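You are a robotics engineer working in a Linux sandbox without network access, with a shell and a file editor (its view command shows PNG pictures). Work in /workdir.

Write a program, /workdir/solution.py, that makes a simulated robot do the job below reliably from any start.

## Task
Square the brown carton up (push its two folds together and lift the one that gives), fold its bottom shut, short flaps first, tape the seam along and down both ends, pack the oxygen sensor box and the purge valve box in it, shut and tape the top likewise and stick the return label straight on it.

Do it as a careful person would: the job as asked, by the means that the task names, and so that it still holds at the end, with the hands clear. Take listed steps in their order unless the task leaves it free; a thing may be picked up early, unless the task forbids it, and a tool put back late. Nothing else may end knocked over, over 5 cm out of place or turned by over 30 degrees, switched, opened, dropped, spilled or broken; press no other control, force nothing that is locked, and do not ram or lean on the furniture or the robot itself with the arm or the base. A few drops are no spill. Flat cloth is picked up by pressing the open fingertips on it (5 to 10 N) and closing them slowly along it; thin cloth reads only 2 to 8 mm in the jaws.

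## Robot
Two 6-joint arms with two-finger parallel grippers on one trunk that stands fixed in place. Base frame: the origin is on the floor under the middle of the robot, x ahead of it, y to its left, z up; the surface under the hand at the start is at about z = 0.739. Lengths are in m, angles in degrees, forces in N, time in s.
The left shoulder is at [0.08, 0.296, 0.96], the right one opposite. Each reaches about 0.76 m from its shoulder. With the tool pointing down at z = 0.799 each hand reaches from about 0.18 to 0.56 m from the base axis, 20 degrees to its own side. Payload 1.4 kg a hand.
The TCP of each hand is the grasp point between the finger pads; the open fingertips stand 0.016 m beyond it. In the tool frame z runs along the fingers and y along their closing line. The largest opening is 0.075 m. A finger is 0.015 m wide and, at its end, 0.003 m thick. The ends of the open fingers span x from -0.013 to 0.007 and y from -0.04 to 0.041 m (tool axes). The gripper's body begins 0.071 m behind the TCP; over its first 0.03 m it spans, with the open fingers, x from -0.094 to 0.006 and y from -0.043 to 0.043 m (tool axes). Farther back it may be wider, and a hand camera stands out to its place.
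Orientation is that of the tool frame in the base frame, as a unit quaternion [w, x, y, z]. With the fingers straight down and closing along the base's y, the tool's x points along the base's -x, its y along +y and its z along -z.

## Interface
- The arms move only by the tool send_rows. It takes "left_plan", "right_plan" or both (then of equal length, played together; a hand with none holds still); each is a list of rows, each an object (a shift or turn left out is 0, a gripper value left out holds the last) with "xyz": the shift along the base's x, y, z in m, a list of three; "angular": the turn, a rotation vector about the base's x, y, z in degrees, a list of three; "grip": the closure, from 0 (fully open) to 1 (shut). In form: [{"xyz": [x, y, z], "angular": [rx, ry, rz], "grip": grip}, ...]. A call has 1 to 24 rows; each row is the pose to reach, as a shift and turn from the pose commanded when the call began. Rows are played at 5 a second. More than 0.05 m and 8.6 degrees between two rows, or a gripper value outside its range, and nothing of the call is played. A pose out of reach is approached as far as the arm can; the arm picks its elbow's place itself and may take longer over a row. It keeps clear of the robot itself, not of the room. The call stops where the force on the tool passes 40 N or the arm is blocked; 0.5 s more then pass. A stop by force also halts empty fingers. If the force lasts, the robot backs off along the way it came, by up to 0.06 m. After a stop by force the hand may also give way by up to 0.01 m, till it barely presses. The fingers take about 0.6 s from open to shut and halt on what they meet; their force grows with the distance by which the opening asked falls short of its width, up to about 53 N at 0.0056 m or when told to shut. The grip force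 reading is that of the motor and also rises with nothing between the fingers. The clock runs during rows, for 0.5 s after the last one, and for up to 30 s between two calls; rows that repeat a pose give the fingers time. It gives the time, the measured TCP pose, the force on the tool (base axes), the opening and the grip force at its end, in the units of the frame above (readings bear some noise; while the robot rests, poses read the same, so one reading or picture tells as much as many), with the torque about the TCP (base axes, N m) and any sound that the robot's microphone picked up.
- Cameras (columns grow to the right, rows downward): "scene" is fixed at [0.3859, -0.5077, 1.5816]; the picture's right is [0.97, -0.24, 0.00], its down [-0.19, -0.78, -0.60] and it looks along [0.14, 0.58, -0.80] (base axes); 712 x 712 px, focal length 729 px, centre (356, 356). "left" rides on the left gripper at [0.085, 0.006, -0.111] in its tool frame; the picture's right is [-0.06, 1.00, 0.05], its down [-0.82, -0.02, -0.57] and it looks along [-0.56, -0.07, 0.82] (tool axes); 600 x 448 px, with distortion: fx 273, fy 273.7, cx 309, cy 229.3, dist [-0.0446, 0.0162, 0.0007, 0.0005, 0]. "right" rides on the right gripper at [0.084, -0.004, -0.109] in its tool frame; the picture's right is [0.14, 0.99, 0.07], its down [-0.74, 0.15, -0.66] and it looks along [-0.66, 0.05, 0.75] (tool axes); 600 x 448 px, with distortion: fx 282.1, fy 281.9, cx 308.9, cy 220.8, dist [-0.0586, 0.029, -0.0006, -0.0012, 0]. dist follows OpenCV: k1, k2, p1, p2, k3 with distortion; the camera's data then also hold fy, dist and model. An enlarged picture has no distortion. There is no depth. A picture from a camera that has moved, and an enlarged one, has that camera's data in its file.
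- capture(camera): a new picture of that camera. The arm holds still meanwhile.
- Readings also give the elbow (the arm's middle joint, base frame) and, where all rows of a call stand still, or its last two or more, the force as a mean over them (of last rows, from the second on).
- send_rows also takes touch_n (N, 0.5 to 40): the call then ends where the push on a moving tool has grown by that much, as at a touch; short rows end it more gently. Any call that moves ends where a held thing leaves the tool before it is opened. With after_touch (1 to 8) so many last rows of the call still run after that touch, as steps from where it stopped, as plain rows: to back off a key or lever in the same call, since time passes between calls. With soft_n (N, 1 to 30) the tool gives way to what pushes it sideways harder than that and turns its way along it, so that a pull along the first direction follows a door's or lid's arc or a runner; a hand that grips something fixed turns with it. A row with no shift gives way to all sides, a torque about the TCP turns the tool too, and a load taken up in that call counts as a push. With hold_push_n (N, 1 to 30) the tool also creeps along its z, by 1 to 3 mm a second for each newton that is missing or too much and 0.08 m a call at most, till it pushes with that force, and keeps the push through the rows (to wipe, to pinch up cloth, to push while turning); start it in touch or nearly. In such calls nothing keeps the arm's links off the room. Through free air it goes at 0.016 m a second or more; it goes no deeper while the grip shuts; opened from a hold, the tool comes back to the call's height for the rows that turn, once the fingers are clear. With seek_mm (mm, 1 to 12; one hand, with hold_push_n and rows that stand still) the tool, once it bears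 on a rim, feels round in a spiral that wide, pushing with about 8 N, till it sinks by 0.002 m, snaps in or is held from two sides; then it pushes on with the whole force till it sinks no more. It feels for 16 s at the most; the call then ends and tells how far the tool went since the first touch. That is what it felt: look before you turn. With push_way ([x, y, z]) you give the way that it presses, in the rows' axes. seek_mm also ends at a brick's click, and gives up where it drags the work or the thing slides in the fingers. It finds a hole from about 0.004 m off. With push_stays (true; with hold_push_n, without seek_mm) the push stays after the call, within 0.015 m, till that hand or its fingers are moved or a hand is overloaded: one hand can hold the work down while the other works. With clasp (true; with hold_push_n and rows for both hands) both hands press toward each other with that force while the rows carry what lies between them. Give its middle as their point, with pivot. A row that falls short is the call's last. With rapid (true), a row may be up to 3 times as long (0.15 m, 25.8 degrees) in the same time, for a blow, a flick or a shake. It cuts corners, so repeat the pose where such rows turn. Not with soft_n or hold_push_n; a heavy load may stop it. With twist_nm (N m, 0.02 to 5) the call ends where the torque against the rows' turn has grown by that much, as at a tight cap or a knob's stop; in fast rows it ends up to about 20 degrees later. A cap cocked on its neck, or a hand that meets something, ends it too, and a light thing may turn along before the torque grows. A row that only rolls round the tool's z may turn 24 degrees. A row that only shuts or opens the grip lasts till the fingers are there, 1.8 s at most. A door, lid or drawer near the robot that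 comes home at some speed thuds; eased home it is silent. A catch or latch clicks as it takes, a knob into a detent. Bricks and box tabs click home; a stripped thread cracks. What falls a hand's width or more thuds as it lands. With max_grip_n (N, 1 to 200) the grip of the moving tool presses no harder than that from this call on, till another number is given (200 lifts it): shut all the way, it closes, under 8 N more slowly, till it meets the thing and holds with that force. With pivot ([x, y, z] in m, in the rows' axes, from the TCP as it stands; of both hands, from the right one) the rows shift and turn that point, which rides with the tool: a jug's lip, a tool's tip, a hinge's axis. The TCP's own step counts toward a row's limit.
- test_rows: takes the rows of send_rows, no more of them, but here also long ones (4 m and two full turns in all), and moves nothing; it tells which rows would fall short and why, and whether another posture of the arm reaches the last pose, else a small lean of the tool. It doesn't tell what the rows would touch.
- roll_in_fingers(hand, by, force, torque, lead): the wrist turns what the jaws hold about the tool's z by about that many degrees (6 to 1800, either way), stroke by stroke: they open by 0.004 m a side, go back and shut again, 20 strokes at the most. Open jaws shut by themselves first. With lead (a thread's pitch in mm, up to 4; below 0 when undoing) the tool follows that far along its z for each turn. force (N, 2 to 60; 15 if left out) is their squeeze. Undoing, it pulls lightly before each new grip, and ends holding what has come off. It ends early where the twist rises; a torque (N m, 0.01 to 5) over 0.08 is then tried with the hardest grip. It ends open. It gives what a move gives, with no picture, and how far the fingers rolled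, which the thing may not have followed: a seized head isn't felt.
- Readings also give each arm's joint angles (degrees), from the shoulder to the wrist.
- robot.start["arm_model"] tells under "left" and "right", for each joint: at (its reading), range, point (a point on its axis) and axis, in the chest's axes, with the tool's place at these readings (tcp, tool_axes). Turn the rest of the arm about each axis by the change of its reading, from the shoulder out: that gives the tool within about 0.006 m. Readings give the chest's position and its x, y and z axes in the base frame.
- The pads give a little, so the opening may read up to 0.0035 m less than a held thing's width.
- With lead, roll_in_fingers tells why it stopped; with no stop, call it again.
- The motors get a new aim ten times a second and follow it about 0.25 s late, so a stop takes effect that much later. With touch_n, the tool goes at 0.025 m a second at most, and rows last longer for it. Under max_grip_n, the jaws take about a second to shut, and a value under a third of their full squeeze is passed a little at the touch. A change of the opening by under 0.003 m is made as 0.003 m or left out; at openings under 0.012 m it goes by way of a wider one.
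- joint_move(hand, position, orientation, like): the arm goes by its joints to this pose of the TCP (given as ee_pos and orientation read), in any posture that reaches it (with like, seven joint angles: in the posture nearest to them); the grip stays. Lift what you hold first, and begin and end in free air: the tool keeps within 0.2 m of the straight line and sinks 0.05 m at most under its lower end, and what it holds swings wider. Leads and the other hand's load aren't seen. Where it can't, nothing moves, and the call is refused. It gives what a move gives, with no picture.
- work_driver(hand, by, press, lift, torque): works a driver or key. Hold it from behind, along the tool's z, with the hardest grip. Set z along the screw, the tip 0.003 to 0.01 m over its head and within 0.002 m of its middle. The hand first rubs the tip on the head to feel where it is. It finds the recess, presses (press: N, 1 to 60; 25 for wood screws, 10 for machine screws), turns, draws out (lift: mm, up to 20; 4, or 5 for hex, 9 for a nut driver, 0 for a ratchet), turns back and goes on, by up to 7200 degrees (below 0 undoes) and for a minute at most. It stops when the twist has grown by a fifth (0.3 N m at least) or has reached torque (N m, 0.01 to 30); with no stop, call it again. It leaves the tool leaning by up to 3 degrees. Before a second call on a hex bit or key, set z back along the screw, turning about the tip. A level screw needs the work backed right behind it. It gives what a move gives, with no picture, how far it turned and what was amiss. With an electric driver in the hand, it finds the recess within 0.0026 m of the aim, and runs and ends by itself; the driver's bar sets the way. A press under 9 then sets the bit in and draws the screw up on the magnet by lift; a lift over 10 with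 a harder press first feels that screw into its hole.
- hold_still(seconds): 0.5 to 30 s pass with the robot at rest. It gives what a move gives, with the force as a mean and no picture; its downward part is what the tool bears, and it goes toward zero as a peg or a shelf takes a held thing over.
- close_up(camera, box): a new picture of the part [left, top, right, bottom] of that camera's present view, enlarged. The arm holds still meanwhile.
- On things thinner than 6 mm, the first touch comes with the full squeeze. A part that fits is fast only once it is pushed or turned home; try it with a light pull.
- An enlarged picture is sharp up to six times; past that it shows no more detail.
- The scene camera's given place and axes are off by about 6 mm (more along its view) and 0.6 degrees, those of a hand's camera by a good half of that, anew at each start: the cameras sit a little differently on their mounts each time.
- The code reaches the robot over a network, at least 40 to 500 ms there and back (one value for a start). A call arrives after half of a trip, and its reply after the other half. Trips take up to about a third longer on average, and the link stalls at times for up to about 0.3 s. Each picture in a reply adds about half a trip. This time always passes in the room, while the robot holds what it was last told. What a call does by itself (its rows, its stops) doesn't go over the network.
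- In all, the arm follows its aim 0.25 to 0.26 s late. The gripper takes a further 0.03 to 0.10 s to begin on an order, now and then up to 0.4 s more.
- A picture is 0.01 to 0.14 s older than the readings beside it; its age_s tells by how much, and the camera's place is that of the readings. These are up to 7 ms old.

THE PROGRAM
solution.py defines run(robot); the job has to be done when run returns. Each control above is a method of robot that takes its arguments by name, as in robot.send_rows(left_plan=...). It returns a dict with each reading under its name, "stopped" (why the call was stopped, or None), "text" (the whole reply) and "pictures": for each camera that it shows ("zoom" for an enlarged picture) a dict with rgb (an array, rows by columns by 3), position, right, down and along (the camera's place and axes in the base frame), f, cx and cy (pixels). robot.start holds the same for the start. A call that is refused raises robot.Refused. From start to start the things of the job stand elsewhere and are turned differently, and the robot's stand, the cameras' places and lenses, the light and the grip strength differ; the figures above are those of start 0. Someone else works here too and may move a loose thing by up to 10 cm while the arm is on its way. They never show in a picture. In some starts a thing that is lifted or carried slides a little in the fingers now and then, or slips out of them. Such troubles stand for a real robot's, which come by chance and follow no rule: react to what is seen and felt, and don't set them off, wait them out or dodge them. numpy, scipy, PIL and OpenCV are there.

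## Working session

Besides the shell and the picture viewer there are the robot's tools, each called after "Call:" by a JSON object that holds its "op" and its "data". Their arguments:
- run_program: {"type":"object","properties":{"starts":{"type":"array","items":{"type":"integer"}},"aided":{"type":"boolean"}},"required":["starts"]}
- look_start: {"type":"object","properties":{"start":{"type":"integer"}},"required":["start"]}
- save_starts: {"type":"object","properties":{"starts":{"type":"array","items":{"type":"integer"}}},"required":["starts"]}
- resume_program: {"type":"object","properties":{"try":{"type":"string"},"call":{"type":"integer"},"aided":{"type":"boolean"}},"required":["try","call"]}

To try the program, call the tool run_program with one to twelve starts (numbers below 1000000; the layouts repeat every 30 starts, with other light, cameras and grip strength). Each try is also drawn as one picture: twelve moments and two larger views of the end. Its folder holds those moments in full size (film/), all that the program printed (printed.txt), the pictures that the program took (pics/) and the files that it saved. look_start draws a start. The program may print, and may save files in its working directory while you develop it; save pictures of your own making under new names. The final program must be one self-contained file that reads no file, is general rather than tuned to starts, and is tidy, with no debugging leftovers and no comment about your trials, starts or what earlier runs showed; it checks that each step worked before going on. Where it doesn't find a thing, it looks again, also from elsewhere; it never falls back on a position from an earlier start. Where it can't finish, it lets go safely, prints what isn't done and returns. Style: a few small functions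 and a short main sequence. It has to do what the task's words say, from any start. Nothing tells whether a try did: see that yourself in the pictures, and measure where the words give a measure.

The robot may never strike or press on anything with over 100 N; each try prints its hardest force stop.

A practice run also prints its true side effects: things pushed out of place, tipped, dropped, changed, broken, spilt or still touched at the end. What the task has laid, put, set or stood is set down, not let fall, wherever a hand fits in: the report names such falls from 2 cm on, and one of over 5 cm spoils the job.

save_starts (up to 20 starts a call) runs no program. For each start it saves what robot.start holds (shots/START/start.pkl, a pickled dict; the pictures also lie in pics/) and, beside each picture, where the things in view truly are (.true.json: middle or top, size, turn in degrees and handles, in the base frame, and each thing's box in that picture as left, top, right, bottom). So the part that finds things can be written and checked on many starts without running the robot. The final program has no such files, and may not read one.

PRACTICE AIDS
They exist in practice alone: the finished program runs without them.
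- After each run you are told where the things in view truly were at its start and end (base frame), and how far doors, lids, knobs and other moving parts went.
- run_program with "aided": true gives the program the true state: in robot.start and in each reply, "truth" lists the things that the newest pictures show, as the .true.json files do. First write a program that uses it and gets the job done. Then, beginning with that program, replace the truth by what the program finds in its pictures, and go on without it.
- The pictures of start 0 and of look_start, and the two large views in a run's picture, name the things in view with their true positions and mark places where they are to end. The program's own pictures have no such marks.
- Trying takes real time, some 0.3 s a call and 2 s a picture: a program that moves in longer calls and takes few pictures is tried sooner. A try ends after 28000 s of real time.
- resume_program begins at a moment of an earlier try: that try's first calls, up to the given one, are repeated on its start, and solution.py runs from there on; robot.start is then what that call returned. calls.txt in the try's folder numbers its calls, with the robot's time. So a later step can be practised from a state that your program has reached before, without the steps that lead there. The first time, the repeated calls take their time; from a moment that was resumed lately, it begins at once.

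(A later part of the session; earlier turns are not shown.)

```bash
cd /workdir && cat src/f_plan.py src/g_bench.py src/j_tape.py
```

```text
# ------------------------------------------------------------------ planning

FINGER_BALLS = ((0, 0.011, 0.003), (0.001, -0.001, 0.005), (-0.013, -0.001, 0.005), (0, -0.015, 0.006), (-0.013, -0.015, 0.006),
                (-0.026, -0.015, 0.006), (-0.002, -0.03, 0.009), (-0.021, -0.03, 0.009), (-0.04, -0.03, 0.009),
                (-0.006, -0.05, 0.014), (-0.035, -0.05, 0.014), (-0.064, -0.05, 0.014))
LINK_BALLS = {6: [(x, y, -0.074, 0.02) for x in (-0.012, -0.044, -0.076) for y in (-0.029, 0, 0.029)]
              + [(-0.044, 0, z, 0.033) for z in (-0.11, -0.14, -0.172)]
              + [(x, 0, -0.122, 0.01) for x in (0, 0.02, 0.04, 0.06)] + [(0.088, 0, -0.119, 0.022)],
              3: [(0.074, 0, 0.07, 0.038), (0.03, 0, 0.05, 0.035), (0, 0, 0, 0.045)],
              2: [(x, 0, 0.06, 0.04) for x in (0.06, 0.11, 0.16, 0.2)] + [(0, 0, 0, 0.055)],
              1: [(0, 0, z, 0.05) for z in (0.12, 0.2)]}
TRUNK = [(pose((0, 0, 0.88)), vec(0.15, 0.42, 0.04)), (pose((0, 0, 0.45)), vec(0.08, 0.08, 0.45))]


def arm_balls(hand, q, width, held=()):
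    """The arm as balls: their middles and radii. The fingers' come first, from their ends on."""
    frames = link_frames(hand, q)
    fingers = [(x, side * (width / 2 + 0.8 * r), z, r) for x, z, r in FINGER_BALLS for side in (-1, 1)]
    groups = [(6, fingers)] + list(LINK_BALLS.items()) + [(6, held)] * (len(held) > 0)
    middles = [np.array(balls)[:, :3] @ np.swapaxes(frames[link][..., :3, :3], -1, -2) + frames[link][..., None, :3, 3]
               for link, balls in groups]
    return np.concatenate(middles, axis=-2), np.concatenate([np.array(balls)[:, 3] for _, balls in groups])


def gaps(middles, radii, blocks, balls=None):
    """How far each ball is from the nearest of the blocks and of the other balls."""
    points = middles.reshape(-1, 3).T.astype(np.float32)
    nearest = np.ones(points.shape[1], np.float32)
    for T, half in blocks:
        back = inv(T).astype(np.float32)
        out = abs(back[:3, :3] @ points + back[:3, 3:]) - half.astype(np.float32)[:, None]
        nearest = np.minimum(nearest, np.sqrt(np.sum(np.maximum(out, 0) ** 2, 0)) + np.minimum(out.max(0), 0))
    if balls is not None:
        others, sizes = (a[balls[1] > 0.008].astype(np.float32) for a in balls)
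        squares = np.sum(others ** 2, 1)[:, None] - 2 * others @ points + np.sum(points ** 2, 0)
        nearest = np.minimum(nearest, np.min(np.sqrt(abs(squares)) - sizes[:, None], 0))
    return nearest.reshape(middles.shape[:-1]) - radii


def risk(hand, T, blocks, balls=None, width=0.0, held=(), touching=6):
    """0 for poses that are well within reach and clear; 1 where a joint is at its limit or the arm touches."""
    q, spare = solve_joints(hand, T)
    middles, radii = arm_balls(hand, q, width, held)
    lack = np.maximum(0, 1 - gaps(middles, radii, blocks + TRUNK, balls) / np.clip(radii, 0.005, 0.022))[..., touching:]
    return np.maximum(0, 1.3 - spare / 10) ** 2 + lack.max(-1) ** 2 + 0.02 * np.sum(lack ** 2, -1)


def leaning(lean_x, lean_y, roll):
    """Tool axes: fingers down and camera toward the robot, rolled, then the fingers' ends swung along x and y."""
    return from_turn(vec(lean_y, -lean_x, 0)) @ rot(Z, roll) @ aim(-Z, -X)


def fingertip(point, R):
    return pose(point - R @ FINGER_END, R)


def plan_stroke(hand, points, scenes, wish=None, turn=40):
    """Poses that lead the shut fingertips along points; scenes gives the blocks and balls to avoid at some of them."""
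    shares = np.linspace(-1, 1, len(points))

    def poses(x, k):
        return fingertip(points[k], leaning(*(x[..., :3] + shares[k] * x[..., 3:6] + shares[k] ** 2 * x[..., 6:]).T))

    def cost(x):
        stops = {k: poses(x, k) for k in scenes}
        return sum(risk(hand, T, *scenes[k]) + (wish(T, k) if wish else 0) for k, T in stops.items()) \
            + np.sum((x[:, 3:] / 150) ** 2, 1)

    bound = np.r_[100, 100, 170, np.full(3, turn), np.full(3, turn / 2)]
    x, worst = search(cost, np.r_[-40, -bound[1:]], bound, 400, 9)
    return [poses(x, k) for k in range(len(points))], worst


def plan_way(hand, start, goal, blocks, balls, width, held=()):
    """Joint postures that lead through free air from one pose to another."""
    a, b = solve_joints(hand, start)[0], solve_joints(hand, goal)[0]
    shares = np.linspace(0, 1, int(np.clip(abs(b - a).max() / 5, 10, 24)))[1:-1, None]

    def way(x):
        return a + shares * (b - a) + np.sin(np.pi * shares) * x[..., None, :6] + np.sin(2 * np.pi * shares) * x[..., None, 6:]

    def cost(x):
        T = tool_pose(hand, way(x))
        ends = np.broadcast_to([start[:3, 3], goal[:3, 3]], (len(x), 2, 3))
        strides = length(np.diff(np.concatenate([ends[:, :1], T[..., :3, 3], ends[:, 1:]], 1), axis=1))
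        return risk(hand, T, blocks, balls, width, held, 0).max(1) + np.sum((x / 120) ** 2, 1) + 20 * np.sum(strides ** 2, 1) / 10

    x = np.zeros(12)
    if risk(hand, tool_pose(hand, way(x)), blocks, balls, width, held, 0).max() > 0.25:
        bound = vec(40, 45, 45, 45, 45, 45, 15, 18, 18, 20, 20, 20)
        x = search(cost, -bound, bound, 120)[0]
    T = tool_pose(hand, way(x))
    return list(T) + [goal], risk(hand, T, blocks, balls, width, held, 0).max()


# ------------------------------------------------- what is known of the work

class Carton:
    def __init__(self, frame, opening=2.0, flaps=np.zeros(8)):
        self.frame, self.opening, self.flaps = frame, opening, np.array(flaps, float)

    def blocks(self):
        return carton_blocks(self.frame, self.opening, self.flaps)

    def moved(self, frame):
        return Carton(frame, self.opening, self.flaps)

    def upper_end(self):
        return TOP if self.frame[2, 1] > 0 else BOTTOM

    def face(self):
        """The middle of the upper end when it is shut: x along the seam, z up."""
        return self.frame @ turned(X, -90 * self.upper_end()) @ pose((DEEP + BOARD) / 2 * Z)

    def upper_flaps(self):
        return self.flaps[4:] if self.upper_end() == TOP else self.flaps[:4]

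    def folded(self, sides, angle):
        carton = self.moved(self.frame)
        carton.upper_flaps()[list(sides)] = angle
        return carton

    def hinge(self, side, angle):
        return self.frame @ flap_frame(wall_frames(self.opening), self.upper_end(), side, angle)

    def on_flap(self, side, angle, radius, off=0.0):
        """A point over the outside of an upper flap."""
        return apply(self.hinge(side, angle), (0, self.upper_end() * radius, -BOARD / 2 - off))

    def flap_polar(self, side, point, off=0.0):
        """The angle and radius that `on_flap` would give the point for."""
        _, up, inward = apply(inv(self.hinge(side, 0)), point)
        radius = np.hypot(up, inward)
        return angle_of(inward, self.upper_end() * up) + angle_of(BOARD / 2 + off, radius), radius

    def balance(self):
        """Its centre of mass, in its own frame."""
        blocks = carton_blocks(np.eye(4), self.opening, self.flaps)
        return np.average([T[:3, 3] for T, _ in blocks], axis=0, weights=[half.prod() for _, half in blocks])

    def lowest(self):
        return min(T[2, 3] - abs(T[2, :3]) @ half for T, half in self.blocks())

    def at_height(self, z):
        return self.moved(shifted(self.frame, (z - self.lowest()) * Z))


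class Bench:
    """The table with the things on it, and the arms' ways between them."""

    def __init__(self, arms, level, carton, things):
        self.arms, self.level, self.carton, self.things = arms, level, carton, things

    def blocks(self, carton=None, without=()):
        table = (pose((0.75, -0.2, self.level - 0.05)), vec(0.55, 1, 0.05))
        return [table] + [block for name, block in self.things.items() if name not in without] + (carton or self.carton).blocks()

    def balls(self, hand, T=None):
        arm = self.arms[hand]
        return arm_balls(hand, solve_joints(hand, arm.goal if T is None else T)[0], arm.width, arm.held)

    def go(self, hand, T, closure=None):
        arm = self.arms[hand]
        for _ in range(2):
            way, worst = plan_way(hand, arm.goal, T, self.blocks(), self.balls(OTHER[hand]), arm.width, arm.held)
            note("way", hand, worst, 0.6)
            if not self.arms.move(0.22, 40, None if closure is None else {hand: closure}, **{hand: way}):
                return
        raise Failed(f"the {hand} arm's way is blocked")

    def look(self, hand, point, side, distance=0.36):
        """Takes a view of a point, from that side of it as far as the arm can."""
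        mount, blocks, other = self.arms[hand].mount, self.blocks(), self.balls(OTHER[hand])
        blocks = [(T, half + 0.02) for T, half in blocks]

        def cost(q):
            T = tool_pose(hand, q)
            sight = point - (T @ mount)[:, :3, 3]
            return risk(hand, T, blocks, other, 0.0, self.arms[hand].held, 0) + 30 * (length(sight) - distance) ** 2 \
                + 8 * (1 - np.sum((T @ mount)[:, :3, :3] @ unit((0, -0.3, 1)) * unit(sight), 1)) + (1 + unit(sight) @ unit(side))

        self.go(hand, tool_pose(hand, search(cost, (-80, -40, 30, -60, -75, -105), (80, 70, 150, 80, 75, 105))[0]))
        return View(self.arms, hand)


# -------------------------------------------------------------------- taping

ROLLER, ROLLER_RADIUS = vec(0.1425, -0.051, 0), 0.012
GUN_BALLS = np.array([(0.04 + 0.026 * cosd(a), 0.009 + 0.026 * sind(a), 0, 0.032) for a in range(0, 360, 60)]
                     + [(x, -0.0175, 0, 0.02) for x in (-0.135, -0.1, -0.065)]
                     + [(0.105, -0.03, 0, 0.028), (0.1425, -0.051, 0.014, 0.013), (0.1425, -0.051, -0.014, 0.013)])


def gun_grasp(camera_way):
    """The hand's pose on the gun's handle, with its camera toward the roller (1) or away from it (-1)."""
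    return fingertip(vec(-0.04 + 0.008 * camera_way, -0.0175, -0.016), aim(vec(0.35 - 0.25 * camera_way, 0, -1), camera_way * X))


def take_gun(bench, camera_way):
    arms, grasp = bench.arms, gun_grasp(camera_way)
    bench.go("right", shifted(bench.gun @ grasp, 0.07 * Z), 0.3)
    arms.move(0.08, right=bench.gun @ grasp)
    print("gun width", arms.grip("right", 1))
    arms["right"].carry(4.4, apply(inv(grasp), 0.02 * X), apply(inv(grasp), ROLLER),
                        np.c_[apply(inv(grasp), GUN_BALLS[:, :3]), GUN_BALLS[:, 3]])
    bench.things.pop("gun", None)
    arms.move(0.1, right=shifted(bench.gun @ grasp, 0.06 * Z))
    return grasp


def put_gun(bench, grasp, place):
    arms = bench.arms
    bench.go("right", shifted(place @ grasp, 0.05 * Z))
    arms.move(0.06, right=place @ grasp)
    arms["right"].carry()
    arms.move(right=place @ grasp)
    arms.grip("right", 0.3)
    arms.move(right=shifted(place @ grasp, 0.08 * Z))
    bench.gun, bench.things["gun"] = place, (place, vec(0.154, 0.063, 0.029))
```

```bash
cd /workdir && cat src/c2_shapes.py src/c_camera.py src/d_survey.py src/e_fit.py
```

```text
# -------------------------------------------------------------------- shapes

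BOARD, LONG, SHORT, DEEP, FLAP, SLOT = 0.0035, 0.24, 0.17, 0.101, 0.0865, 0.007
FRONT, RIGHT, BACK, LEFT = range(4)
BOTTOM, TOP = -1, 1


def tube_middle(opening):
    """The carton's frame, from the outside of its front wall: x along that wall, y toward the top end, z inwards."""
    return pose(BOARD * Z + SHORT / 2 * vec(cosd(opening), 0, sind(opening)))


def wall_frames(opening):
    """The middle of each wall in the carton's frame: x along the wall, y along the tube, z inwards."""
    rise = SHORT * vec(cosd(opening), 0, sind(opening))
    a, b = (-LONG * X - rise) / 2, (LONG * X - rise) / 2
    creases = (a, b, b + rise, a + rise, a)
    return [pose((creases[k] + creases[k + 1]) / 2, rot(-Y, angle)) @ pose(-BOARD / 2 * Z)
            for k, angle in enumerate((0, opening, 180, 180 + opening))]


def flap_frame(walls, end, side, angle):
    """On a flap's crease: x along it, y toward the top end while it is unfolded, z inwards."""
    return walls[side] @ pose(end * (DEEP / 2 - BOARD * (side % 2)) * Y, rot(X, end * angle))


def carton_blocks(frame, opening, flaps=np.zeros(8)):
    walls, blocks = wall_frames(opening), []
    for side, span in enumerate((LONG, SHORT, LONG, SHORT)):
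        blocks.append((frame @ walls[side], vec(span, DEEP, BOARD) / 2))
        for end, angle in ((BOTTOM, flaps[side]), (TOP, flaps[4 + side])):
            blocks.append((frame @ flap_frame(walls, end, side, angle) @ pose(end * FLAP / 2 * Y),
                           vec(span - SLOT, FLAP, BOARD) / 2))
    return blocks


def corners(low, high):
    return np.array([(x, y, z) for x in (low[0], high[0]) for y in (low[1], high[1]) for z in (low[2], high[2])])


def arm_hulls(hand, q, width):
    """The arm as convex pieces, each given by its corners."""
    frames = link_frames(hand, q)
    sections = ((0.016, -0.007, 0.003), (-0.024, -0.04, 0.011), (-0.056, -0.09, 0.027))
    hand_pieces = [[(x, side * (width / 2 + y), z) for z, back, thick in sections[k:k + 2]
                    for x in (back, 0.007) for y in (0, thick)] for side in (-1, 1) for k in (0, 1)]
    hand_pieces += [corners((-0.094, -0.047, -0.09), (0.007, 0.047, -0.055)),
                    corners((-0.076, -0.032, -0.2), (-0.012, 0.032, -0.09)),
                    corners((-0.02, -0.008, -0.13), (0.08, 0.008, -0.114)),
                    corners((0.072, -0.018, -0.135), (0.104, 0.018, -0.103))]
    return [apply(frames[6], piece) for piece in hand_pieces] + [
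        apply(frames[3], corners((-0.035, -0.04, -0.035), (0.108, 0.04, 0.1))),
        apply(frames[2], corners((-0.04, -0.04, 0.0), (0.25, 0.04, 0.095))),
        apply(frames[1], corners((-0.04, -0.045, -0.04), (0.04, 0.045, 0.3)))]


# ------------------------------------------------------------------- cameras

class View:
    """A picture from a hand's camera, with the true place from which it was taken."""

    def __init__(self, arms, hand):
        arm, picture = arms[hand], arms.robot.capture(camera=hand)["pictures"][hand]
        self.hand, self.rgb = hand, np.ascontiguousarray(picture["rgb"], np.uint8)
        self.lens = np.array([[picture["f"], 0, picture["cx"] - 0.5],
                              [0, picture.get("fy", picture["f"]), picture["cy"] - 0.5], [0, 0, 1]])
        self.distortion = np.array(picture.get("dist", np.zeros(5)), float)
        self.mount = arm.mount = inv(arm.read) @ camera_pose(picture)
        self.joints = {name: arms[name].joints() for name in HANDS}
        self.widths = {name: arms[name].width for name in HANDS}
        self.place(arm)
        self.tones = np.log(cv2.GaussianBlur(self.rgb, (0, 0), 0.7).astype(np.float32) + 60)
        self.hidden, self.maps = robot_mask(self, arms), {}

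    def coloured(self, colour):
        if colour not in self.maps:
            self.maps[colour] = colour_map(self, colour)
        return self.maps[colour]

    def place(self, arm):
        self.tool = arm.stand @ tool_pose(self.hand, self.joints[self.hand] + arm.zero)
        self.frame = self.tool @ self.mount @ arm.eye
        self.origin = self.frame[:3, 3]
        return self.frame

    def pixels(self, points):
        """Where points show in the picture; far outside of it for those out of view."""
        seen = apply(inv(self.frame), points)
        depth = np.maximum(seen[..., 2], 0.45 * np.linalg.norm(seen, axis=-1) + 1e-9)
        x, y = seen[..., 0] / depth, seen[..., 1] / depth
        (k1, k2, p1, p2, k3), r = self.distortion, x * x + y * y
        gain = 1 + r * (k1 + r * (k2 + r * k3))
        bent = np.stack([x * gain + 2 * p1 * x * y + p2 * (r + 2 * x * x),
                         y * gain + 2 * p2 * x * y + p1 * (r + 2 * y * y)], axis=-1)
        return np.where(seen[..., 2:] > 0, bent * self.lens[[0, 1], [0, 1]] + self.lens[:2, 2], -1e4)

    def bearings(self, pixels):
        """Unit rays through pixels, in the camera's axes."""
        flat = cv2.undistortPoints(np.asarray(pixels, float).reshape(-1, 1, 2), self.lens, self.distortion)[:, 0]
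        rays = np.c_[flat, np.ones(len(flat))]
        return rays / np.linalg.norm(rays, axis=1, keepdims=True)


def features(view):
    """Bearings and descriptors of the marks in a picture, without those on the gripper."""
    grey = cv2.cvtColor(view.rgb, cv2.COLOR_RGB2GRAY)
    gripper = [(0.006, y, z) for z, half in ((0.02, 0.045), (-0.055, 0.068), (-0.1, 0.068)) for y in (-half, half)]
    free = np.full(grey.shape, 255, np.uint8)
    cv2.fillConvexPoly(free, cv2.convexHull(view.pixels(apply(view.tool, gripper)).astype(np.int32)), 0)
    marks, looks = cv2.SIFT_create(1800, contrastThreshold=0.02).detectAndCompute(grey, free)
    if len(marks) < 2:
        return np.tile(Z, (2, 1)), np.zeros((2, 128), np.float32)
    return view.bearings(np.array([mark.pt for mark in marks]) - 0.25), np.sqrt(looks / looks.sum(1, keepdims=True))


def shared_marks(first, second):
    """The bearings, in either picture, of the marks that both show."""
    likeness = first[1] @ second[1].T
    rows, best, mutual = np.arange(len(likeness)), likeness.argmax(1), likeness.argmax(0)
    gap = 1 - likeness[rows, best]
    likeness[rows, best] = 0
    clear = (gap < 0.6 * (1 - likeness.max(1))) & (mutual[best] == rows)
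    a, b = first[0][clear], second[0][best[clear]]
    if len(a) >= 15:
        agree = cv2.findEssentialMat(a[:, :2] / a[:, 2:], b[:, :2] / b[:, 2:], np.eye(3), cv2.USAC_MAGSAC, 0.999, 0.004)[1]
        if agree is not None and agree.sum() >= 15:
            keep = np.flatnonzero(agree)
            keep = keep[np.linspace(0, len(keep) - 1, min(len(keep), 100)).astype(int)]
            return a[keep], b[keep]
    return a[:0], b[:0]


class Calibration:
    """Finds the errors of the joints' zeros and of the cameras' mounts that make all the views agree."""
    SPREAD = np.tile(vec(0.4, 0.4, 0.4, 2.5, 2, 3, 0.003, 0.003, 0.004, 0.3, 0.3, 0.3), 2)

    def __init__(self, arms, views):
        self.arms, self.views = arms, views
        marks = [features(view) for view in views]
        pairs = [(i, j, *shared_marks(marks[i], marks[j])) for i in range(len(views)) for j in range(i)]
        self.seen_in = [np.concatenate([np.full(len(pair[2]), pair[k]) for pair in pairs]) for k in (0, 1)]
        self.rays = [np.concatenate([pair[k] for pair in pairs]) for k in (2, 3)]
        self.errors = fit(self.misses, np.zeros(24), self.SPREAD, (30, 15, 8, 4, 2, 1, 0.6, 0.6))
        self.adopt(self.errors)
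        for view in views:
            view.hidden = robot_mask(view, arms)

    def adopt(self, errors):
        for arm, error in zip(self.arms.values(), errors.reshape(2, 12)):
            arm.zero, arm.eye = error[:6].copy(), pose(error[6:9], from_turn(error[9:]))
        return np.array([view.place(self.arms[view.hand]) for view in self.views])

    def misses(self, errors):
        frames = self.adopt(errors)
        a, b = (np.einsum("nij,nj->ni", frames[k, :3, :3], ray) for k, ray in zip(self.seen_in, self.rays))
        base = frames[self.seen_in[0], :3, 3] - frames[self.seen_in[1], :3, 3]
        base /= np.linalg.norm(base, axis=1, keepdims=True)
        planes = np.cross(base, a), np.cross(base, b)
        return 275 * np.sum(planes[0] * b, 1) / np.sqrt(np.sum(planes[0] ** 2 + planes[1] ** 2, 1) + 1e-4)

    def level_on(self, rough):
        """Refines the errors on the flat carton, takes its plane for the level and gives its frame."""
        def placed(x):
            return rough @ pose(x[:3], from_turn(x[3:]))

        def shape(x):
            return carton_blocks(placed(x) @ tube_middle(2), 2)

        spread = vec(0.03, 0.03, 0.02, 2, 2, 5)
        x = fit_shape(self.views, shape, np.zeros(6), spread, "brown")[0]
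        edges = [find_edges(view, shape(x), "brown", 3, 0.02) for view in self.views]
        x = fit(lambda x: np.r_[self.misses(x[6:]), edge_misses(self.views, edges, shape(x[:6]))],
                np.zeros(30), np.r_[spread, self.SPREAD], (1.5, 0.8, 0.6, 0.6), np.r_[x, self.errors])
        tilted = placed(x[:6])
        level = pose(tilted[:3, 3], rot(Z, heading(tilted[:3, 0])))
        for arm in self.arms.values():
            arm.stand = level @ inv(tilted)
        self.adopt(x[6:])
        for arm in self.arms.values():
            arm.goal = arm.at()
        return level


LOOKOUTS = (((-25, 32, 68, 81, 9, 42), (25, 20, 94, 79, 12, 54)),
            ((-45, -22, 131, 25, -18, 99), (13, 8, 53, 80, -35, 106)),
            ((-48, -2, 92, 79, -46, 78), (-36, -2, 134, 29, -52, 51)),
            ((22, -14, 95, 79, 4, 73), (-44, 22, 112, 42, -54, 33)),
            ((-31, 31, 82, 81, -26, -7), (17, 28, 75, 80, -3, -43)),
            ((3, 8, 133, 11, 51, -89), (20, -12, 72, 80, 50, -101)),
            ((0, 15, 54, 77, 54, -105), (54, -12, 120, 42, 53, -77)),
            ((-25, 0, 100, 80, 0, -10), (-15, 0, 100, 80, 0, 10)))


def look_around(arms):
    views = []
    for postures in LOOKOUTS:
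        arms.swing(dict(left=1, right=1), **{hand: tool_pose(hand, vec(*q)) for hand, q in zip(HANDS, postures)})
        views += [View(arms, hand) for hand in HANDS]
    return views


# ------------------------------------------------- fitting shapes to pictures

def colour_map(view, colour):
    """From 0 to 1 for each pixel: how well it has that colour."""
    r, g, b = np.log(cv2.GaussianBlur(view.rgb, (0, 0), 0.8).astype(np.float32) + 6).transpose(2, 0, 1)
    margins = {"brown": (r - b - 0.3, 2 * (g - b - 0.1), 0.75 - r + g, 2 * (r - g + 0.02), r - 3.7),
               "blue": (b - r - 0.75, 2 * (b - g - 0.2)),
               "green": (g - r - 0.55, 2 * (g - b - 0.15)),
               "red": (r - g - 0.7, 0.45 - g + b)}[colour]
    return np.clip(0.5 + 4 * np.min(margins, axis=0), 0, 1)


def robot_mask(view, arms):
    mask = np.zeros(view.rgb.shape[:2], np.uint8)
    for hand, arm in arms.items():
        for hull in arm_hulls(hand, view.joints[hand] + arm.zero, view.widths[hand])[:5 if hand == view.hand else None]:
            pixels = view.pixels(apply(arm.stand, hull))
            if pixels.min() > -5e3:
                cv2.fillConvexPoly(mask, cv2.convexHull(pixels.astype(np.int32)), 1)
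    return cv2.dilate(mask, np.ones((7, 7), np.uint8))


def sample(image, pixels, outside=0):
    x, y = np.asarray(pixels, np.float32).reshape(len(pixels), -1, 2).transpose(2, 0, 1)
    found = cv2.remap(image, x, y, cv2.INTER_LINEAR, borderValue=outside)
    return found.reshape(pixels.shape[:-1] + image.shape[2:])


def first_hits(blocks, origin, rays):
    """How far each ray gets before it meets a block, and which way the face there looks."""
    reach, facing = np.full(len(rays), np.inf), np.zeros((len(rays), 3))
    for T, half in blocks:
        start, along = apply(inv(T), origin), rays @ T[:3, :3] + 1e-12
        enter, leave = (-np.sign(along) * half - start) / along, (np.sign(along) * half - start) / along
        far = enter.max(1)
        hit = (far < leave.min(1)) & (far > 0) & (far < reach)
        reach[hit], facing[hit] = far[hit], T[:3, :3].T[enter.argmax(1)[hit]]
    return reach, facing


def outline(view, blocks, spacing):
    """Points on the blocks' outlines that the view shows: block, place on it, outward way in the picture, and
    whether something other than the blocks lies behind."""
    found = []
    for k, (T, half) in enumerate(blocks):
        eye = apply(inv(T), view.origin)
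        for a, b, c in ((0, 1, 2), (1, 2, 0), (2, 0, 1)):
            count = int(2 * half[a] / spacing)
            for sb, sc in ((1, 1), (1, -1), (-1, 1), (-1, -1)):
                if count and (sb * eye[b] > half[b]) != (sc * eye[c] > half[c]):
                    out = sb * np.eye(3)[b] + sc * np.eye(3)[c]
                    found += [np.r_[k, (out + np.eye(3)[a] * ((2 * i + 1) / count - 1)) * half, T[:3, a], T[:3, :3] @ out]
                              for i in range(count)]
    found = np.array(found)
    index, local, along, out = found[:, 0].astype(int), found[:, 1:4], found[:, 4:7], found[:, 7:]
    sight = on_blocks(blocks, index, local) - view.origin
    across = np.cross(sight, along)
    across *= (np.sign(np.sum(across * out, 1)) * np.linalg.norm(sight, axis=1) / np.linalg.norm(across, axis=1))[:, None]
    (inner, inner_face), (outer, outer_face) = (first_hits(blocks, view.origin, sight + s * across) for s in (-0.003, 0.01))
    pixels = view.pixels(view.origin + sight)
    normals = view.pixels(view.origin + sight + 0.003 * across) - pixels
    tangents = view.pixels(view.origin + sight + 0.001 * along) - pixels + 1e-9
    sideways = tangents[:, ::-1] * (1, -1) / np.linalg.norm(tangents, axis=1, keepdims=True)
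    sideways *= np.sign(np.sum(sideways * normals, 1))[:, None]
    shown = (first_hits(blocks, view.origin, sight)[0] > 0.995) & (outer > 0.97)
    shown &= (outer > 1.05) | (abs(np.sum(inner_face * outer_face, 1)) < 0.9)
    return index[shown], local[shown], pixels[shown], sideways[shown], np.isinf(outer[shown])


def on_blocks(blocks, index, local):
    frames = np.array([T for T, _ in blocks])[index]
    return np.einsum("nij,nj->ni", frames[:, :3, :3], local) + frames[:, :3, 3]


def find_edges(view, blocks, colour, reach, spacing=0.008):
    """Pairs points of the outline with the edges that the picture has within `reach` pixels of them."""
    index, local, pixels, sideways, alone = outline(view, blocks, spacing)
    if not len(index):
        return index, local, pixels, sideways, np.zeros(0, bool)
    steps = np.arange(-reach - 3, reach + 4)
    lines = pixels[:, None] + steps[:, None] * sideways[:, None]
    tones, own = sample(view.tones, lines), sample(view.coloured(colour), lines)
    hidden = sample(view.hidden, lines, 1) > 0
    change = np.linalg.norm(tones[:, 4:-2] - tones[:, 2:-4], axis=2)
    fitting = own[:, :-6] * np.where(alone[:, None], 1 - own[:, 6:], own[:, 6:]) * ~(hidden[:, :-6] | hidden[:, 6:])
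    peaks = np.pad((change[:, 1:-1] >= change[:, :-2]) & (change[:, 1:-1] > change[:, 2:]), ((0, 0), (1, 1)))
    score = peaks * (change > 0.06) * (fitting > 0.3) * np.sqrt(change) * fitting * (1 - 0.5 * abs(steps[3:-3]) / reach)
    rows, best = np.arange(len(index)), np.clip(score.argmax(1), 1, 2 * reach - 1)
    a, b, c = (change[rows, best + k] for k in (-1, 0, 1))
    offset = best - reach + np.clip((a - c) / (2 * (a - 2 * b + c) - 1e-9), -0.5, 0.5)
    seen = ~hidden[:, reach:reach + 7].any(1)
    return index[seen], local[seen], (pixels + offset[:, None] * sideways)[seen], sideways[seen], score[rows, best][seen] > 0


def edge_misses(views, edges, blocks):
    return np.concatenate([np.sum((view.pixels(on_blocks(blocks, index, local)) - at) * way, 1)[found]
                           for view, (index, local, at, way, found) in zip(views, edges)])


def fit_shape(views, shape, start, spread, colour, reaches=(16, 10, 6, 4, 3), spacing=0.008):
    """Moves the blocks shape(x) onto the edges in the views; gives x and the share of the outline that fits."""
    x = np.array(start, float)
    for reach in reaches:
        edges = [find_edges(view, shape(x), colour, reach, spacing) for view in views]
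        x = fit(lambda x: edge_misses(views, edges, shape(x)), start, spread, (reach / 2, reach / 4), x)
    return x, np.sum(abs(edge_misses(views, edges, shape(x))) < 2) / max(1, sum(len(edge[0]) for edge in edges))
```

```bash
cd /workdir && cat src/h_turn.py src/i_flaps.py harness.py off.py dry.py lg.py
```

```text
# -------------------------------------------------------- turning the carton

def carry_carton(bench, goal):
    """Lifts the carton between two fingertips, so that it swings as it is to stand, and sets it down in that frame."""
    arms, carton = bench.arms, bench.carton
    pin = carton.balance() + 0.038 * goal[2, :3]
    end = carton.moved(goal).at_height(bench.level)
    tilt = wrap(angle_of(*goal[2, 1:3]) - angle_of(*carton.frame[2, 1:3]))
    stages = [carton.moved(carton.frame @ turned(X, share * tilt)).at_height(bench.level) for share in (0, 0.3, 0.6, 1)]
    start, stop = apply(carton.frame, pin), apply(end.frame, pin)
    heights = [apply(stage.frame, pin)[2] for stage in stages]
    top = max(heights) + 0.015
    points = [vec(*start[:2], z) for z in heights[:3] + [top]] + [vec(*stop[:2], top), stop]
    stages = [stage.moved(shifted(stage.frame, point - apply(stage.frame, pin))) for stage, point in zip(stages + [end, end], points)]
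    stages[4:4] = [carton.moved(blend(stages[3].frame, stages[4].frame, share)) for share in (0.25, 0.5, 0.75)]
    scenes = {k: (bench.blocks(stages[k]),) for k in (0, 3, 7, 8)}
    inward = {hand: [SIDE[hand] * stage.frame[:3, 0] for stage in stages] for hand in HANDS}
    paths = {}
    for hand in HANDS:
        tips = [apply(stage.frame, pin - SIDE[hand] * (LONG / 2 + BOARD + 0.002) * X) for stage in stages]
        paths[hand], cost = plan_stroke(hand, tips, scenes, lambda T, k: 0.3 * (1 - T[:, :3, 2] @ inward[hand][k]), 20)
        note("clasp", hand, cost, 0.4)

    def tips_at(k, gap=0.0):
        return {hand: shifted(paths[hand][k], -gap * inward[hand][k]) for hand in HANDS}

    def squeeze(k):
        return {hand: 4.5 * inward[hand][k] for hand in HANDS}

    for hand, T in tips_at(0, 0.02).items():
        bench.go(hand, T, 1)
    arms.move(0.05, **tips_at(0))
    arms.move(push=squeeze(0), **tips_at(0))
    arms.move(0.07, push=squeeze(0), **{hand: path[1:4] for hand, path in paths.items()})
    arms.move(0.1, push=squeeze(8), **{hand: path[4:8] for hand, path in paths.items()})
    arms.move(0.05, push=squeeze(8), **tips_at(8))
    arms.move(**tips_at(8))
    arms.move(0.08, **tips_at(8, 0.03))
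    bench.carton = end
    probe("carried")


def plan_pinch(bench, goal, hand):
    """Poses that scoop up the edge of the lying tube's upper flap and tip the tube over its far edge onto its end."""
    carton, edge = bench.carton, vec(0, -DEEP / 2 - FLAP, (SHORT + BOARD) / 2)
    end = carton.moved(goal).at_height(bench.level)

    def tipped(base, angle, about):
        stage = base.moved(base.frame @ pose(about, rot(X, angle)) @ pose(-about))
        return stage.at_height(bench.level)

    raised, leant = tipped(carton, -52, edge), tipped(end, 32, -edge)
    stages = [tipped(carton, -SCOOP, edge), raised] \
        + [carton.moved(blend(raised.frame, leant.frame, share)).at_height(bench.level + 0.03) for share in (0, 0.5, 1)] \
        + [leant, tipped(end, 16, -edge), end]

    def poses(x):
        grasp = fingertip(edge + vec(x[..., 2], 0.028, 0), rot(Z, x[..., 0]) @ aim(Y, X) @ rot(Z, 180 * (x[..., 1] > 0)))
        path = [stage.frame @ grasp for stage in stages]
        return [shifted(path[0], apply(carton.frame, edge) - apply(stages[0].frame, edge))] + path + [path[-1] @ pose(-0.05 / cosd(x[..., :1]) * Z)]

    def cost(x):
        return sum(risk(hand, T, blocks, None, 0.03, (), 24) for T, blocks in zip(poses(x), scenes)) + (x[:, 0] / 150) ** 2 + (x[:, 2] / 0.06) ** 2

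    scenes = [bench.blocks(stage) for stage in [carton] + stages + [end]]
    x, worst = search(cost, (-65, -1, -0.03), (65, 1, 0.03), 80, 5)
    note("pinch %s" % x.round(1), hand, worst)
    return worst, hand, poses(x)


SCOOP = 18.0


def stand_on_end(bench, goal):
    arms, carton = bench.arms, bench.carton
    _, hand, path = min(plan_pinch(bench, goal, hand) for hand in HANDS)
    slope = carton.frame[:3, :3] @ rot(X, -SCOOP)
    ready = shifted(path[0], 0.014 * slope[:, 2])
    bench.go(hand, shifted(ready, -0.05 * slope[:, 1]), 0.35)
    probe("ready")
    arms.move(0.08, **{hand: [ready, shifted(ready, 0.025 * Z)]})
    probe("scooped")
    arms.move(0.08, grips={hand: 1}, **{hand: shifted(path[0], 0.06 * Z)})
    print(arms[hand].width); t=probe("pinched")
    if t.frame[2,1]>-0.1: return
    arms.move(0.1, 30, **{hand: path[1:6]})
    probe("turn", carton.moved(goal).at_height(bench.level))
    arms.move(0.08, 25, **{hand: path[6:-1]})
    arms.grip(hand, 0.6)
    arms.move(**{hand: path[-1]})
    bench.carton = carton.moved(goal).at_height(bench.level)
    probe("stood")


# --------------------------------------------------------- folding the flaps

PUSH_RADIUS, PUSH_OFF = 0.064, 0.005


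def side_toward(carton, way):
    return max(range(4), key=lambda side: unit(carton.on_flap(side, 0, 0) - carton.frame[:3, 3]) @ way)


def plan_fold(bench, hand, side, angles, ending=None):
    """Poses that push a flap through these angles, with the hand kept on its own half of the carton."""
    carton, middle = bench.carton, bench.carton.frame[:3, 3]
    outward = unit((carton.on_flap(side, 0, 0) - middle) * (1, 1, 0))

    def crowding(T, k):
        middles, radii = arm_balls(hand, solve_joints(hand, T)[0], 0.0)
        return np.maximum(0, 1 - np.min(((middles - middle) @ outward - radii)[..., :44], -1) / 0.012) ** 2 \
            + (ending(T) if ending and k == len(angles) - 1 else 0)

    scenes = {k: (bench.blocks(carton.folded((side, side - 2), max(angles[k], 0))),) for k in range(0, len(angles), 2)}
    path, cost = plan_stroke(hand, [carton.on_flap(side, a, PUSH_RADIUS, PUSH_OFF) for a in angles], scenes, crowding)
    note("fold", hand, cost, 0.6)
    return path


def bend_flaps(bench, sides, angles, paths, torque):
    """Bends two opposite flaps together, pushing as hard as their creases turn out to need."""
    arms, carton = bench.arms, bench.carton

    def place(hand, angle):
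        step = min(np.interp(angle, angles, range(len(angles))), len(angles) - 1.001)
        return blend(paths[hand][int(step)], paths[hand][int(step) + 1], step % 1)

    def push(side, angle):
        return torque / PUSH_RADIUS * unit(carton.on_flap(side, angle, 0) - carton.on_flap(side, angle, 0, 1))

    reached = 0.0
    arms.move(0.06, **{hand: place(hand, 0) for hand in HANDS})
    for _ in range(25):
        angle = min(angles[-1], reached + (10 if reached < 10 else 18))
        arms.move(0.05, push={hand: push(side, angle) for hand, side in sides.items()}, **{hand: place(hand, angle) for hand in HANDS})
        polar = np.array([carton.flap_polar(side, apply(arms[hand].at(), FINGER_END), PUSH_OFF) for hand, side in sides.items()])
        reached = polar[:, 0].mean()
        note("bend %.0f %s %s" % (angle, polar[:, 0].round(), polar[:, 1].round(3)), "torque", torque)
        torque = max(0.1, torque + 0.012 * (angle - reached))
        if reached > angles[-1] - 3:
            return torque
        if torque > 0.95 or polar[:, 1].max() > FLAP + 0.01:
            break
    raise Failed("the flaps did not fold")


def fold_short_flaps(bench):
    arms, carton, angles = bench.arms, bench.carton, np.linspace(-18, 162, 11)
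    sides = {hand: side_toward(carton, SIDE[hand] * Y) for hand in HANDS}
    paths = {hand: plan_fold(bench, hand, side, angles) for hand, side in sides.items()}
    for hand, path in paths.items():
        bench.go(hand, path[0], 1)
    bend_flaps(bench, sides, angles, paths, 0.28)
    probe("bent")
    arms.move(0.1, **{hand: path[9:2:-1] + [shifted(path[3], 0.04 * Z - 0.1 * SIDE[hand] * carton.frame[:3, 0])]
                      for hand, path in paths.items()})
    bench.carton = carton.folded((LEFT, RIGHT), 90)
    probe("short")


def fold_long_flaps(bench):
    """Folds them and leaves the left hand on them, a finger on either side of the seam."""
    arms, carton, face, angles = bench.arms, bench.carton, bench.carton.face(), np.linspace(-18, 90, 7)
    sides = {hand: side_toward(carton, SIDE[hand] * face[:3, 1]) for hand in HANDS}
    left = plan_fold(bench, "left", sides["left"], angles, lambda T: np.sum((T[:, :3, 1] @ face[:3, :3] * (2, 0, 3)) ** 2, 1))
    hold = fingertip(face[:3, 3] + PUSH_OFF * Z, aim(left[-1][:3, 2] - face[:3, 1] * (left[-1][:3, 2] @ face[:3, 1]), -face[:3, 0]))
    holding = arm_balls("left", solve_joints("left", hold)[0], 0.03)
    paths = dict(left=left, right=plan_fold(bench, "right", sides["right"], angles, lambda T: risk("right", T, [], holding)))
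    for hand, path in paths.items():
        bench.go(hand, path[0], 1)
    force = bend_flaps(bench, sides, angles, paths, 0.45) / PUSH_RADIUS
    bench.carton = carton.folded(range(4), 90)
    probe("long")
    tilted = fingertip(face[:3, 3] + 0.007 * Z, rot(face[:3, 0], -8) @ hold[:3, :3])
    arms.move(0.03, push=dict(left=-force * Z), left=shifted(tilted, 0.016 * face[:3, 1]))
    arms.move(0.08, push=dict(left=-force * Z), grips=dict(left=0.6), left=tilted)
    arms.move(0.02, 15, push=dict(left=-1.7 * force * Z), left=hold, right=paths["right"][-1])
    arms.move(right=paths["right"][-1] @ pose(-0.06 * Z))
    probe("held")
"""development harness: logs calls, lets experiments resume."""
import os,sys,glob,pickle,time,json,numpy as np
np.set_printoptions(precision=3,suppress=True,linewidth=160)
def load(g):
    for f in sorted(glob.glob('/workdir/src/*.py')): exec(compile(open(f).read(),f,'exec'),g)
    wr=g['within_reach']
    def within_reach(hand,T):
        U=wr(hand,T)
        if U is not T:
            d=np.linalg.norm(U[:3,3]-T[:3,3]); a=np.linalg.norm(g['turn_of'](U[:3,:3]@T[:3,:3].T))
            if (d>0.003 or a>8) and g.get('_last')!=(hand,LOG[0].n): g['_last']=(hand,LOG[0].n); print(f'  clamp {hand} {d*1000:.0f}mm {a:.0f}deg',g['solve_joints'](hand,T)[0].round())
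        return U
    g['within_reach']=within_reach
LOG=[None]
class Log:
    def __init__(s,robot,n0=0):
        s.r=robot; s.start=robot.start; s.Refused=robot.Refused; s.n=n0; s.f=open('log.pkl','ab'); s.truth={}; s.t0=time.time()
        s.note(robot.start); s.hook=None; s.mem={}; s.A=None; LOG[0]=s
    def note(s,r):
        t=r.get('truth') if isinstance(r,dict) else None
        if t:
            s.fresh={x['name']:x for x in (t['things'] if isinstance(t,dict) else t)}
            s.truth.update(s.fresh)
    def __getattr__(s,name):
        fn=getattr(s.r,name)
        def call(**k):
            t=time.time(); r=fn(**k); s.n+=1; s.note(r)
            pickle.dump(dict(n=s.n,arms={h:dict(a.__dict__) for h,a in s.A.items()} if s.A else None,mem=s.mem,name=name,args=k,dt=time.time()-t,reply={a:b for a,b in r.items() if a!='pictures'},pics=list(r.get('pictures',{}))),s.f); s.f.flush()
            if r.get('stopped'): print(f'[{s.n}] STOPPED',r['stopped'][:150])
            for key in r:
                if 'reach' in key or 'clear' in key: print(f'[{s.n}]',key,r[key])
            if s.hook: s.hook(name,r)
            return r
        return call
def readlog(run):
    d=run if str(run).startswith('/') else '/workdir/runs/'+run if isinstance(run,str) else glob.glob(f'/workdir/runs/{int(run):03d}_*')[0]
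    out=[]
    with open(d+'/log.pkl','rb') as f:
        while True:
            try: out.append(pickle.load(f))
            except EOFError: return out
def state(R,tag='',cam='scene'):
    if cam: R.capture(camera=cam)
    T=R.fresh; c=T.get('brown carton',{})
    w=[(180-T['brown carton back wall']['now']) if 'back' in n else T[n]['now'] for n in T if n.endswith('wall')]
    f=lambda e:' '.join(f"{n[0].upper()}{T['brown carton %s %s flap'%(n,e)]['now']:.0f}" if 'brown carton %s %s flap'%(n,e) in T else n[0]+'?' for n in ('left','right','front','back'))
    print(f'[{R.n}] {tag}: c',c.get('centre'),'yaw',c.get('yaw'),'tilt',c.get('tilt'),'wall',w[:1],'bot',f('bottom'),'top',f('top'))
def save(R,**k): pickle.dump(k,open(f'state_{R.n}.pkl','wb'))
def restore(run,n):
    return pickle.load(open(glob.glob(f'/workdir/runs/{int(run):03d}_*')[0]+f'/state_{n}.pkl','rb'))

def begin(robot,g,run=None,n=0):
    R=Log(robot,n)
    if run:
        L=[l for l in readlog(run) if l['n']<=n]
        assert L[-1]['n']==n
        for l in L: R.note(l['reply']); pickle.dump(l,R.f)
        R.note(robot.start)
        if 'left_ee_pos' not in R.start: R.start=[l['reply'] for l in L if 'left_ee_pos' in l['reply']][-1]
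    A=g['Arms'](R); R.A=A
    if run:
        for h in A:
            A[h].__dict__.update(L[-1]['arms'][h]); A[h].note(R.start)
        R.mem=L[-1]['mem']
    return R,A
def mark(R,tag):
    R.hold_still(seconds=0.5); print('MARK',tag,R.n)
def calibrated(R,A,g):
    import dev
    views=g['look_around'](A); cal=g['Calibration'](A,views); c=R.truth['brown carton']
    C=cal.level_on(g['pose']([*c['centre'][:2],c['foot_top_z'][0]],g['rot']([0,0,1],c['yaw'])))
    R.mem['C']=C; R.mem['W']=C@g['inv'](g['pose']([*c['centre'][:2],c['foot_top_z'][0]],g['rot']([0,0,1],true_yaw(R))))
    dev.saveviews(views,R.truth); mark(R,'calibrated'); return C
def true_yaw(R):
    T=R.truth; d=np.subtract(T['brown carton back wall']['pivot'],T['brown carton']['centre']); return np.degrees(np.arctan2(d[1],d[0]))
SIDES=('front','right','back','left')
def true_carton(R,g,cam='scene'):
    """pose (in the program's frame), opening and flaps from the truth"""
    if cam: R.capture(camera=cam)
    T=R.truth; F=R.fresh
    w=[(180-F[n]['now']) if 'back' in n else F[n]['now'] for n in F if n.endswith('wall')]; th=w[0] if w else T['brown carton right wall']['now']
    fl=np.array([T.get(f'brown carton {s} {e} flap',{}).get('now',0) for e in ('bottom','top') for s in SIDES])
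    B=g['carton_blocks'](np.eye(4),th,fl); a=[];b=[]
    for k,s in enumerate(SIDES):
        for j,n in enumerate((f'brown carton {s} wall' if k else 'brown carton',f'brown carton {s} bottom flap',f'brown carton {s} top flap')):
            if n in F: a.append(B[3*k+j][0][:3,3]); b.append(F[n]['centre'])
    a,b=np.array(a),np.array(b); Rm=g['Rotation'].align_vectors(b-b.mean(0),a-a.mean(0))[0].as_matrix()
    return R.mem['W']@g['pose'](b.mean(0)-Rm@a.mean(0),Rm),th,fl
def true_blocks(R,g,skip=()):
    W=R.mem['W']; z=R.mem['C'][2,3]; pose,rot,vec=g['pose'],g['rot'],g['vec']
    B=[(pose((0.75,-0.2,z-0.05)),vec(0.5,1,0.05))]
    for n in ('oxygen sensor box','purge valve box','label feeder','return label','red tape gun'):
        if n in R.truth and n not in skip: t=R.truth[n]; B.append((W@pose(t['centre'],rot([0,0,1],t['yaw'])),np.array(t['size'])/2))
    return B
import sys,types; sys.path.insert(0,'/workdir')
import harness,dev; harness.load(globals()); exec(open('/workdir/exp.py').read())
def note(*a): pass
def fake(carton,things={}):
    arms={h:types.SimpleNamespace(hand=h,goal=tool_pose(h,vec(40*SIDE[h],-20,100,60,0,0)),width=0.0,held=()) for h in HANDS}
    return Bench(arms,0.74,carton.at_height(0.74),dict(things))
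def lying(x,y,a,t=0,flaps=np.zeros(8),opening=90): return Carton(pose((x,y,0.9),rot(Z,a)@rot(X,t)),opening,flaps).at_height(0.74)
def layout(s):
    T=dev.truth(s); c=T.get('brown carton')
    if not c: return None
    things={k:(pose((*t['centre'][:2],0.74+t['size'][2]/2),rot(Z,t['yaw'])),np.array(t['size'])/2) for k,n in dict(blue='oxygen sensor box',green='purge valve box',feeder='label feeder',gun='red tape gun').items() for t in [T.get(n)] if t}
    return c['centre'][0],c['centre'][1],c['yaw'],things
class FakeRobot:
    """plays rows without physics"""
    def __init__(s,start): s.start=start; s.r=dict(start); s.n=0; s.T={h:read_pose(start,h) for h in HANDS}; harness.LOG[0]=s
    def send_rows(s,**k):
        s.n+=1
        for h in HANDS:
            if h+'_plan' in k:
                a=s.A[h]; T=inv(a.stand)@a.goal; q=solve_joints(h,T)[0]; f=link_frames(h,q); T=tool_pose(h,q-a.zero-joint_give(weight_torques(f)+a.burden(f),a.way))
                s.r[h+'_ee_pos']=T[:3,3]; s.r[h+'_orientation']=np.roll(Rotation.from_matrix(T[:3,:3]).as_quat(),1)
                if 'grip' in k[h+'_plan'][-1]: s.r[h+'_grip_width']=0.075*(1-k[h+'_plan'][-1]['grip'])
        return dict(s.r,stopped=None,text='')
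def dry(run,n):
    L=[l for l in harness.readlog(run) if l['n']<=n]; st=[l['reply'] for l in L if 'left_ee_pos' in l['reply']][-1]
    R=FakeRobot(st); A=R.A=Arms(R)
    for h in A: A[h].__dict__.update(L[-1]['arms'][h]); A[h].note(st)
    R.mem=L[-1]['mem']; R.truth={}
    for l in L: harness.Log.note(R,l['reply'])
    W=R.mem['W']; things={k:(W@pose(t['centre'],rot(Z,t['yaw'])),np.array(t['size'])/2) for k,n in dict(blue='oxygen sensor box',green='purge valve box',feeder='label feeder',label='return label',gun='red tape gun').items() for t in [R.truth.get(n)] if t}
    return R,A,Bench(A,R.mem['C'][2,3],Carton(*harness.true_carton(R,globals(),None)),things)
def note(what,hand,value,least=0.0):
    if not what.startswith('bend'): print(f'  {what} {hand} {value:.2f}')
exec(open('/workdir/off.py').read()); exec(open('/workdir/tmp/e.py').read())
def mark(*a): pass
ex(*dry(*FROM))
import sys
exec(open('/workdir/off.py').read())
run=sys.argv[1]; run=int(run) if run.isdigit() else run
a,b=int(sys.argv[2]),int(sys.argv[3])
for l in harness.readlog(run):
    r=l['reply']
    if a<=l['n']<=b and 'left_ee_pos' in r:
        tips=[]
        for h in HANDS:
            arm=Arm.__new__(Arm); arm.__dict__.update(l['arms'][h]); arm.note(r); p=apply(arm.at(),arm.end); tips.append((p,((p-apply(arm.goal,arm.end))*1000).round().astype(int),arm.force.round().astype(int),round(arm.width,3)))
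        print(l['n'],l['name'][:4],r.get('t'),*tips[0],'|',*tips[1],'d %.3f'%length(tips[0][0]-tips[1][0]),[ (k,v) for k,v in r.items() if not k.startswith(('left','right','chest','t','pic','stop'))] or '')
```

Call:
{"op": "resume_program", "data": {"try": "049_start0", "call": 128, "aided": true}}

```text
start 0: the program ran to its end; ended at 255 s after 23 calls; force stops 0; side effects: ship carton back bottom is still touched; ship carton front bottom is still touched; ship gun is still touched; picture: runs/050_start0/film.png
truly, at the start (base frame, m): brown carton middle [0.465, -0.003, 0.741], turned -92.0 degrees; oxygen sensor box middle [0.473, 0.309, 0.757], turned 55.0 degrees; brown carton inside top [0.42, -0.001, 0.827], turned -92.0 degrees; purge valve box middle [0.351, 0.18, 0.76], turned -25.0 degrees; return label middle [0.58, 0.249, 0.814], turned -88.0 degrees; brown carton front bottom flap middle [0.371, 0.001, 0.741], turned to 0.0 degrees (shut 90.0, open 0.0); brown carton left bottom flap middle [0.376, 0.036, 0.748], turned to 0.0 degrees (shut 90.0, open 0.0); brown carton back bottom flap middle [0.364, -0.168, 0.751], turned to 0.0 degrees (shut 90.0, open 0.0); brown carton right bottom flap middle [0.366, -0.204, 0.744], turned to -0.0 degrees (shut 90.0, open 0.0); brown carton left wall middle [0.466, 0.033, 0.748], turned to 2.0 degrees (shut 90.0, open 0.0); brown carton back wall middle [0.458, -0.172, 0.751], turned to 178.0 degrees (shut 90.0, open 0.0); brown carton right wall middle [0.456, -0.208, 0.744], turned to 2.0 degrees (shut 90.0, open 0.0); brown carton left top flap middle [0.556, 0.029, 0.748], turned to 0.0 degrees (shut 90.0, open 0.0); brown carton front top flap middle [0.558, -0.006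, 0.741], turned to 0.0 degrees (shut 90.0, open 0.0); brown carton back top flap middle [0.551, -0.176, 0.751], turned to 0.0 degrees (shut 90.0, open 0.0); label feeder middle [0.606, 0.25, 0.776], turned -88.0 degrees
truly, at the end (base frame, m): brown carton middle [0.335, -0.058, 0.875], turned -68.0 degrees; oxygen sensor box middle [0.473, 0.309, 0.757], turned 55.0 degrees; brown carton inside top [0.415, -0.026, 0.92], turned -68.0 degrees; purge valve box middle [0.357, 0.227, 0.76], turned -2.0 degrees; return label middle [0.58, 0.249, 0.814], turned -88.0 degrees; brown carton front bottom flap middle [0.375, -0.042, 0.926], turned to 90.1 degrees (shut 90.0, open 0.0); brown carton back bottom flap middle [0.457, -0.013, 0.926], turned to 90.3 degrees (shut 90.0, open 0.0); red tape gun middle [0.508, -0.244, 1.013], turned 117.0 degrees; brown carton left bottom flap middle [0.386, 0.045, 0.922], turned to 90.0 degrees (shut 90.0, open 0.0); brown carton right bottom flap middle [0.445, -0.1, 0.922], turned to 90.0 degrees (shut 90.0, open 0.0); brown carton back wall middle [0.497, 0.003, 0.875], turned to 91.1 degrees (shut 90.0, open 0.0); brown carton left wall middle [0.371, 0.086, 0.875], turned to 88.9 degrees (shut 90.0, open 0.0); brown carton right wall middle [0.461, -0.141, 0.875], turned to 88.9 degrees (shut 90.0, open 0.0); brown carton front top flap middle [0.335, -0.058, 0.782], turned to -0.2 degrees (shut 90.0, open 0.0); label feeder middle [0.606, 0.25, 0.776], turned -88.0 degrees; leaflet middle [0.837, -0.071, 0.872], turned -88.0 degrees
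truly, parts that move: brown carton front bottom flap turns from 90 (shut) to 0 (open) degrees: 0 at the start, -1.5 to 90.3 on the way, 90.1 at the end; brown carton left bottom flap turns from 90 (shut) to 0 (open) degrees: 0 at the start, 0 to 90 on the way, 90 at the end; brown carton back bottom flap turns from 90 (shut) to 0 (open) degrees: 0 at the start, -1.5 to 90.3 on the way, 90.3 at the end; brown carton right bottom flap turns from 90 (shut) to 0 (open) degrees: -0 at the start, -0 to 90 on the way, 90 at the end; brown carton left wall turns from 90 (shut) to 0 (open) degrees: 2 at the start, 2 to 88.9 on the way, 88.9 at the end; brown carton back wall turns from 90 (shut) to 0 (open) degrees: 178 at the start, 91.1 to 178 on the way, 91.1 at the end; brown carton right wall turns from 90 (shut) to 0 (open) degrees: 2 at the start, 2 to 88.9 on the way, 88.9 at the end; brown carton left top flap turns from 90 (shut) to 0 (open) degrees: 0 at the start, 0 to 2.9 on the way, 2.9 at the end
gun width 0.0219
{'name': 'red tape gun', 'centre': [0.446, -0.426, 0.768], 'size': [0.307, 0.125, 0.058], 'yaw': 69.0, 'tilt': 0, 'foot_top_z': [0.739, 0.797], 'handles': [[0.429, -0.519, 0.768]]}
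MARK parked 140
gun width 0.0219
(array([  0.439,  -5.46 , 136.118, -34.545, -23.036,   7.652]), np.float64(38.88217723149319))
{'name': 'red tape gun', 'centre': [0.508, -0.244, 1.013], 'size': [0.307, 0.125, 0.058], 'yaw': 117.0, 'tilt': 89, 'foot_top_z': [0.85, 1.175], 'handles': [[0.508, -0.242, 1.108]]} [[ 0.002 -0.    -0.005]
 [-0.091 -0.018 -0.006]]
MARK gun 151
```

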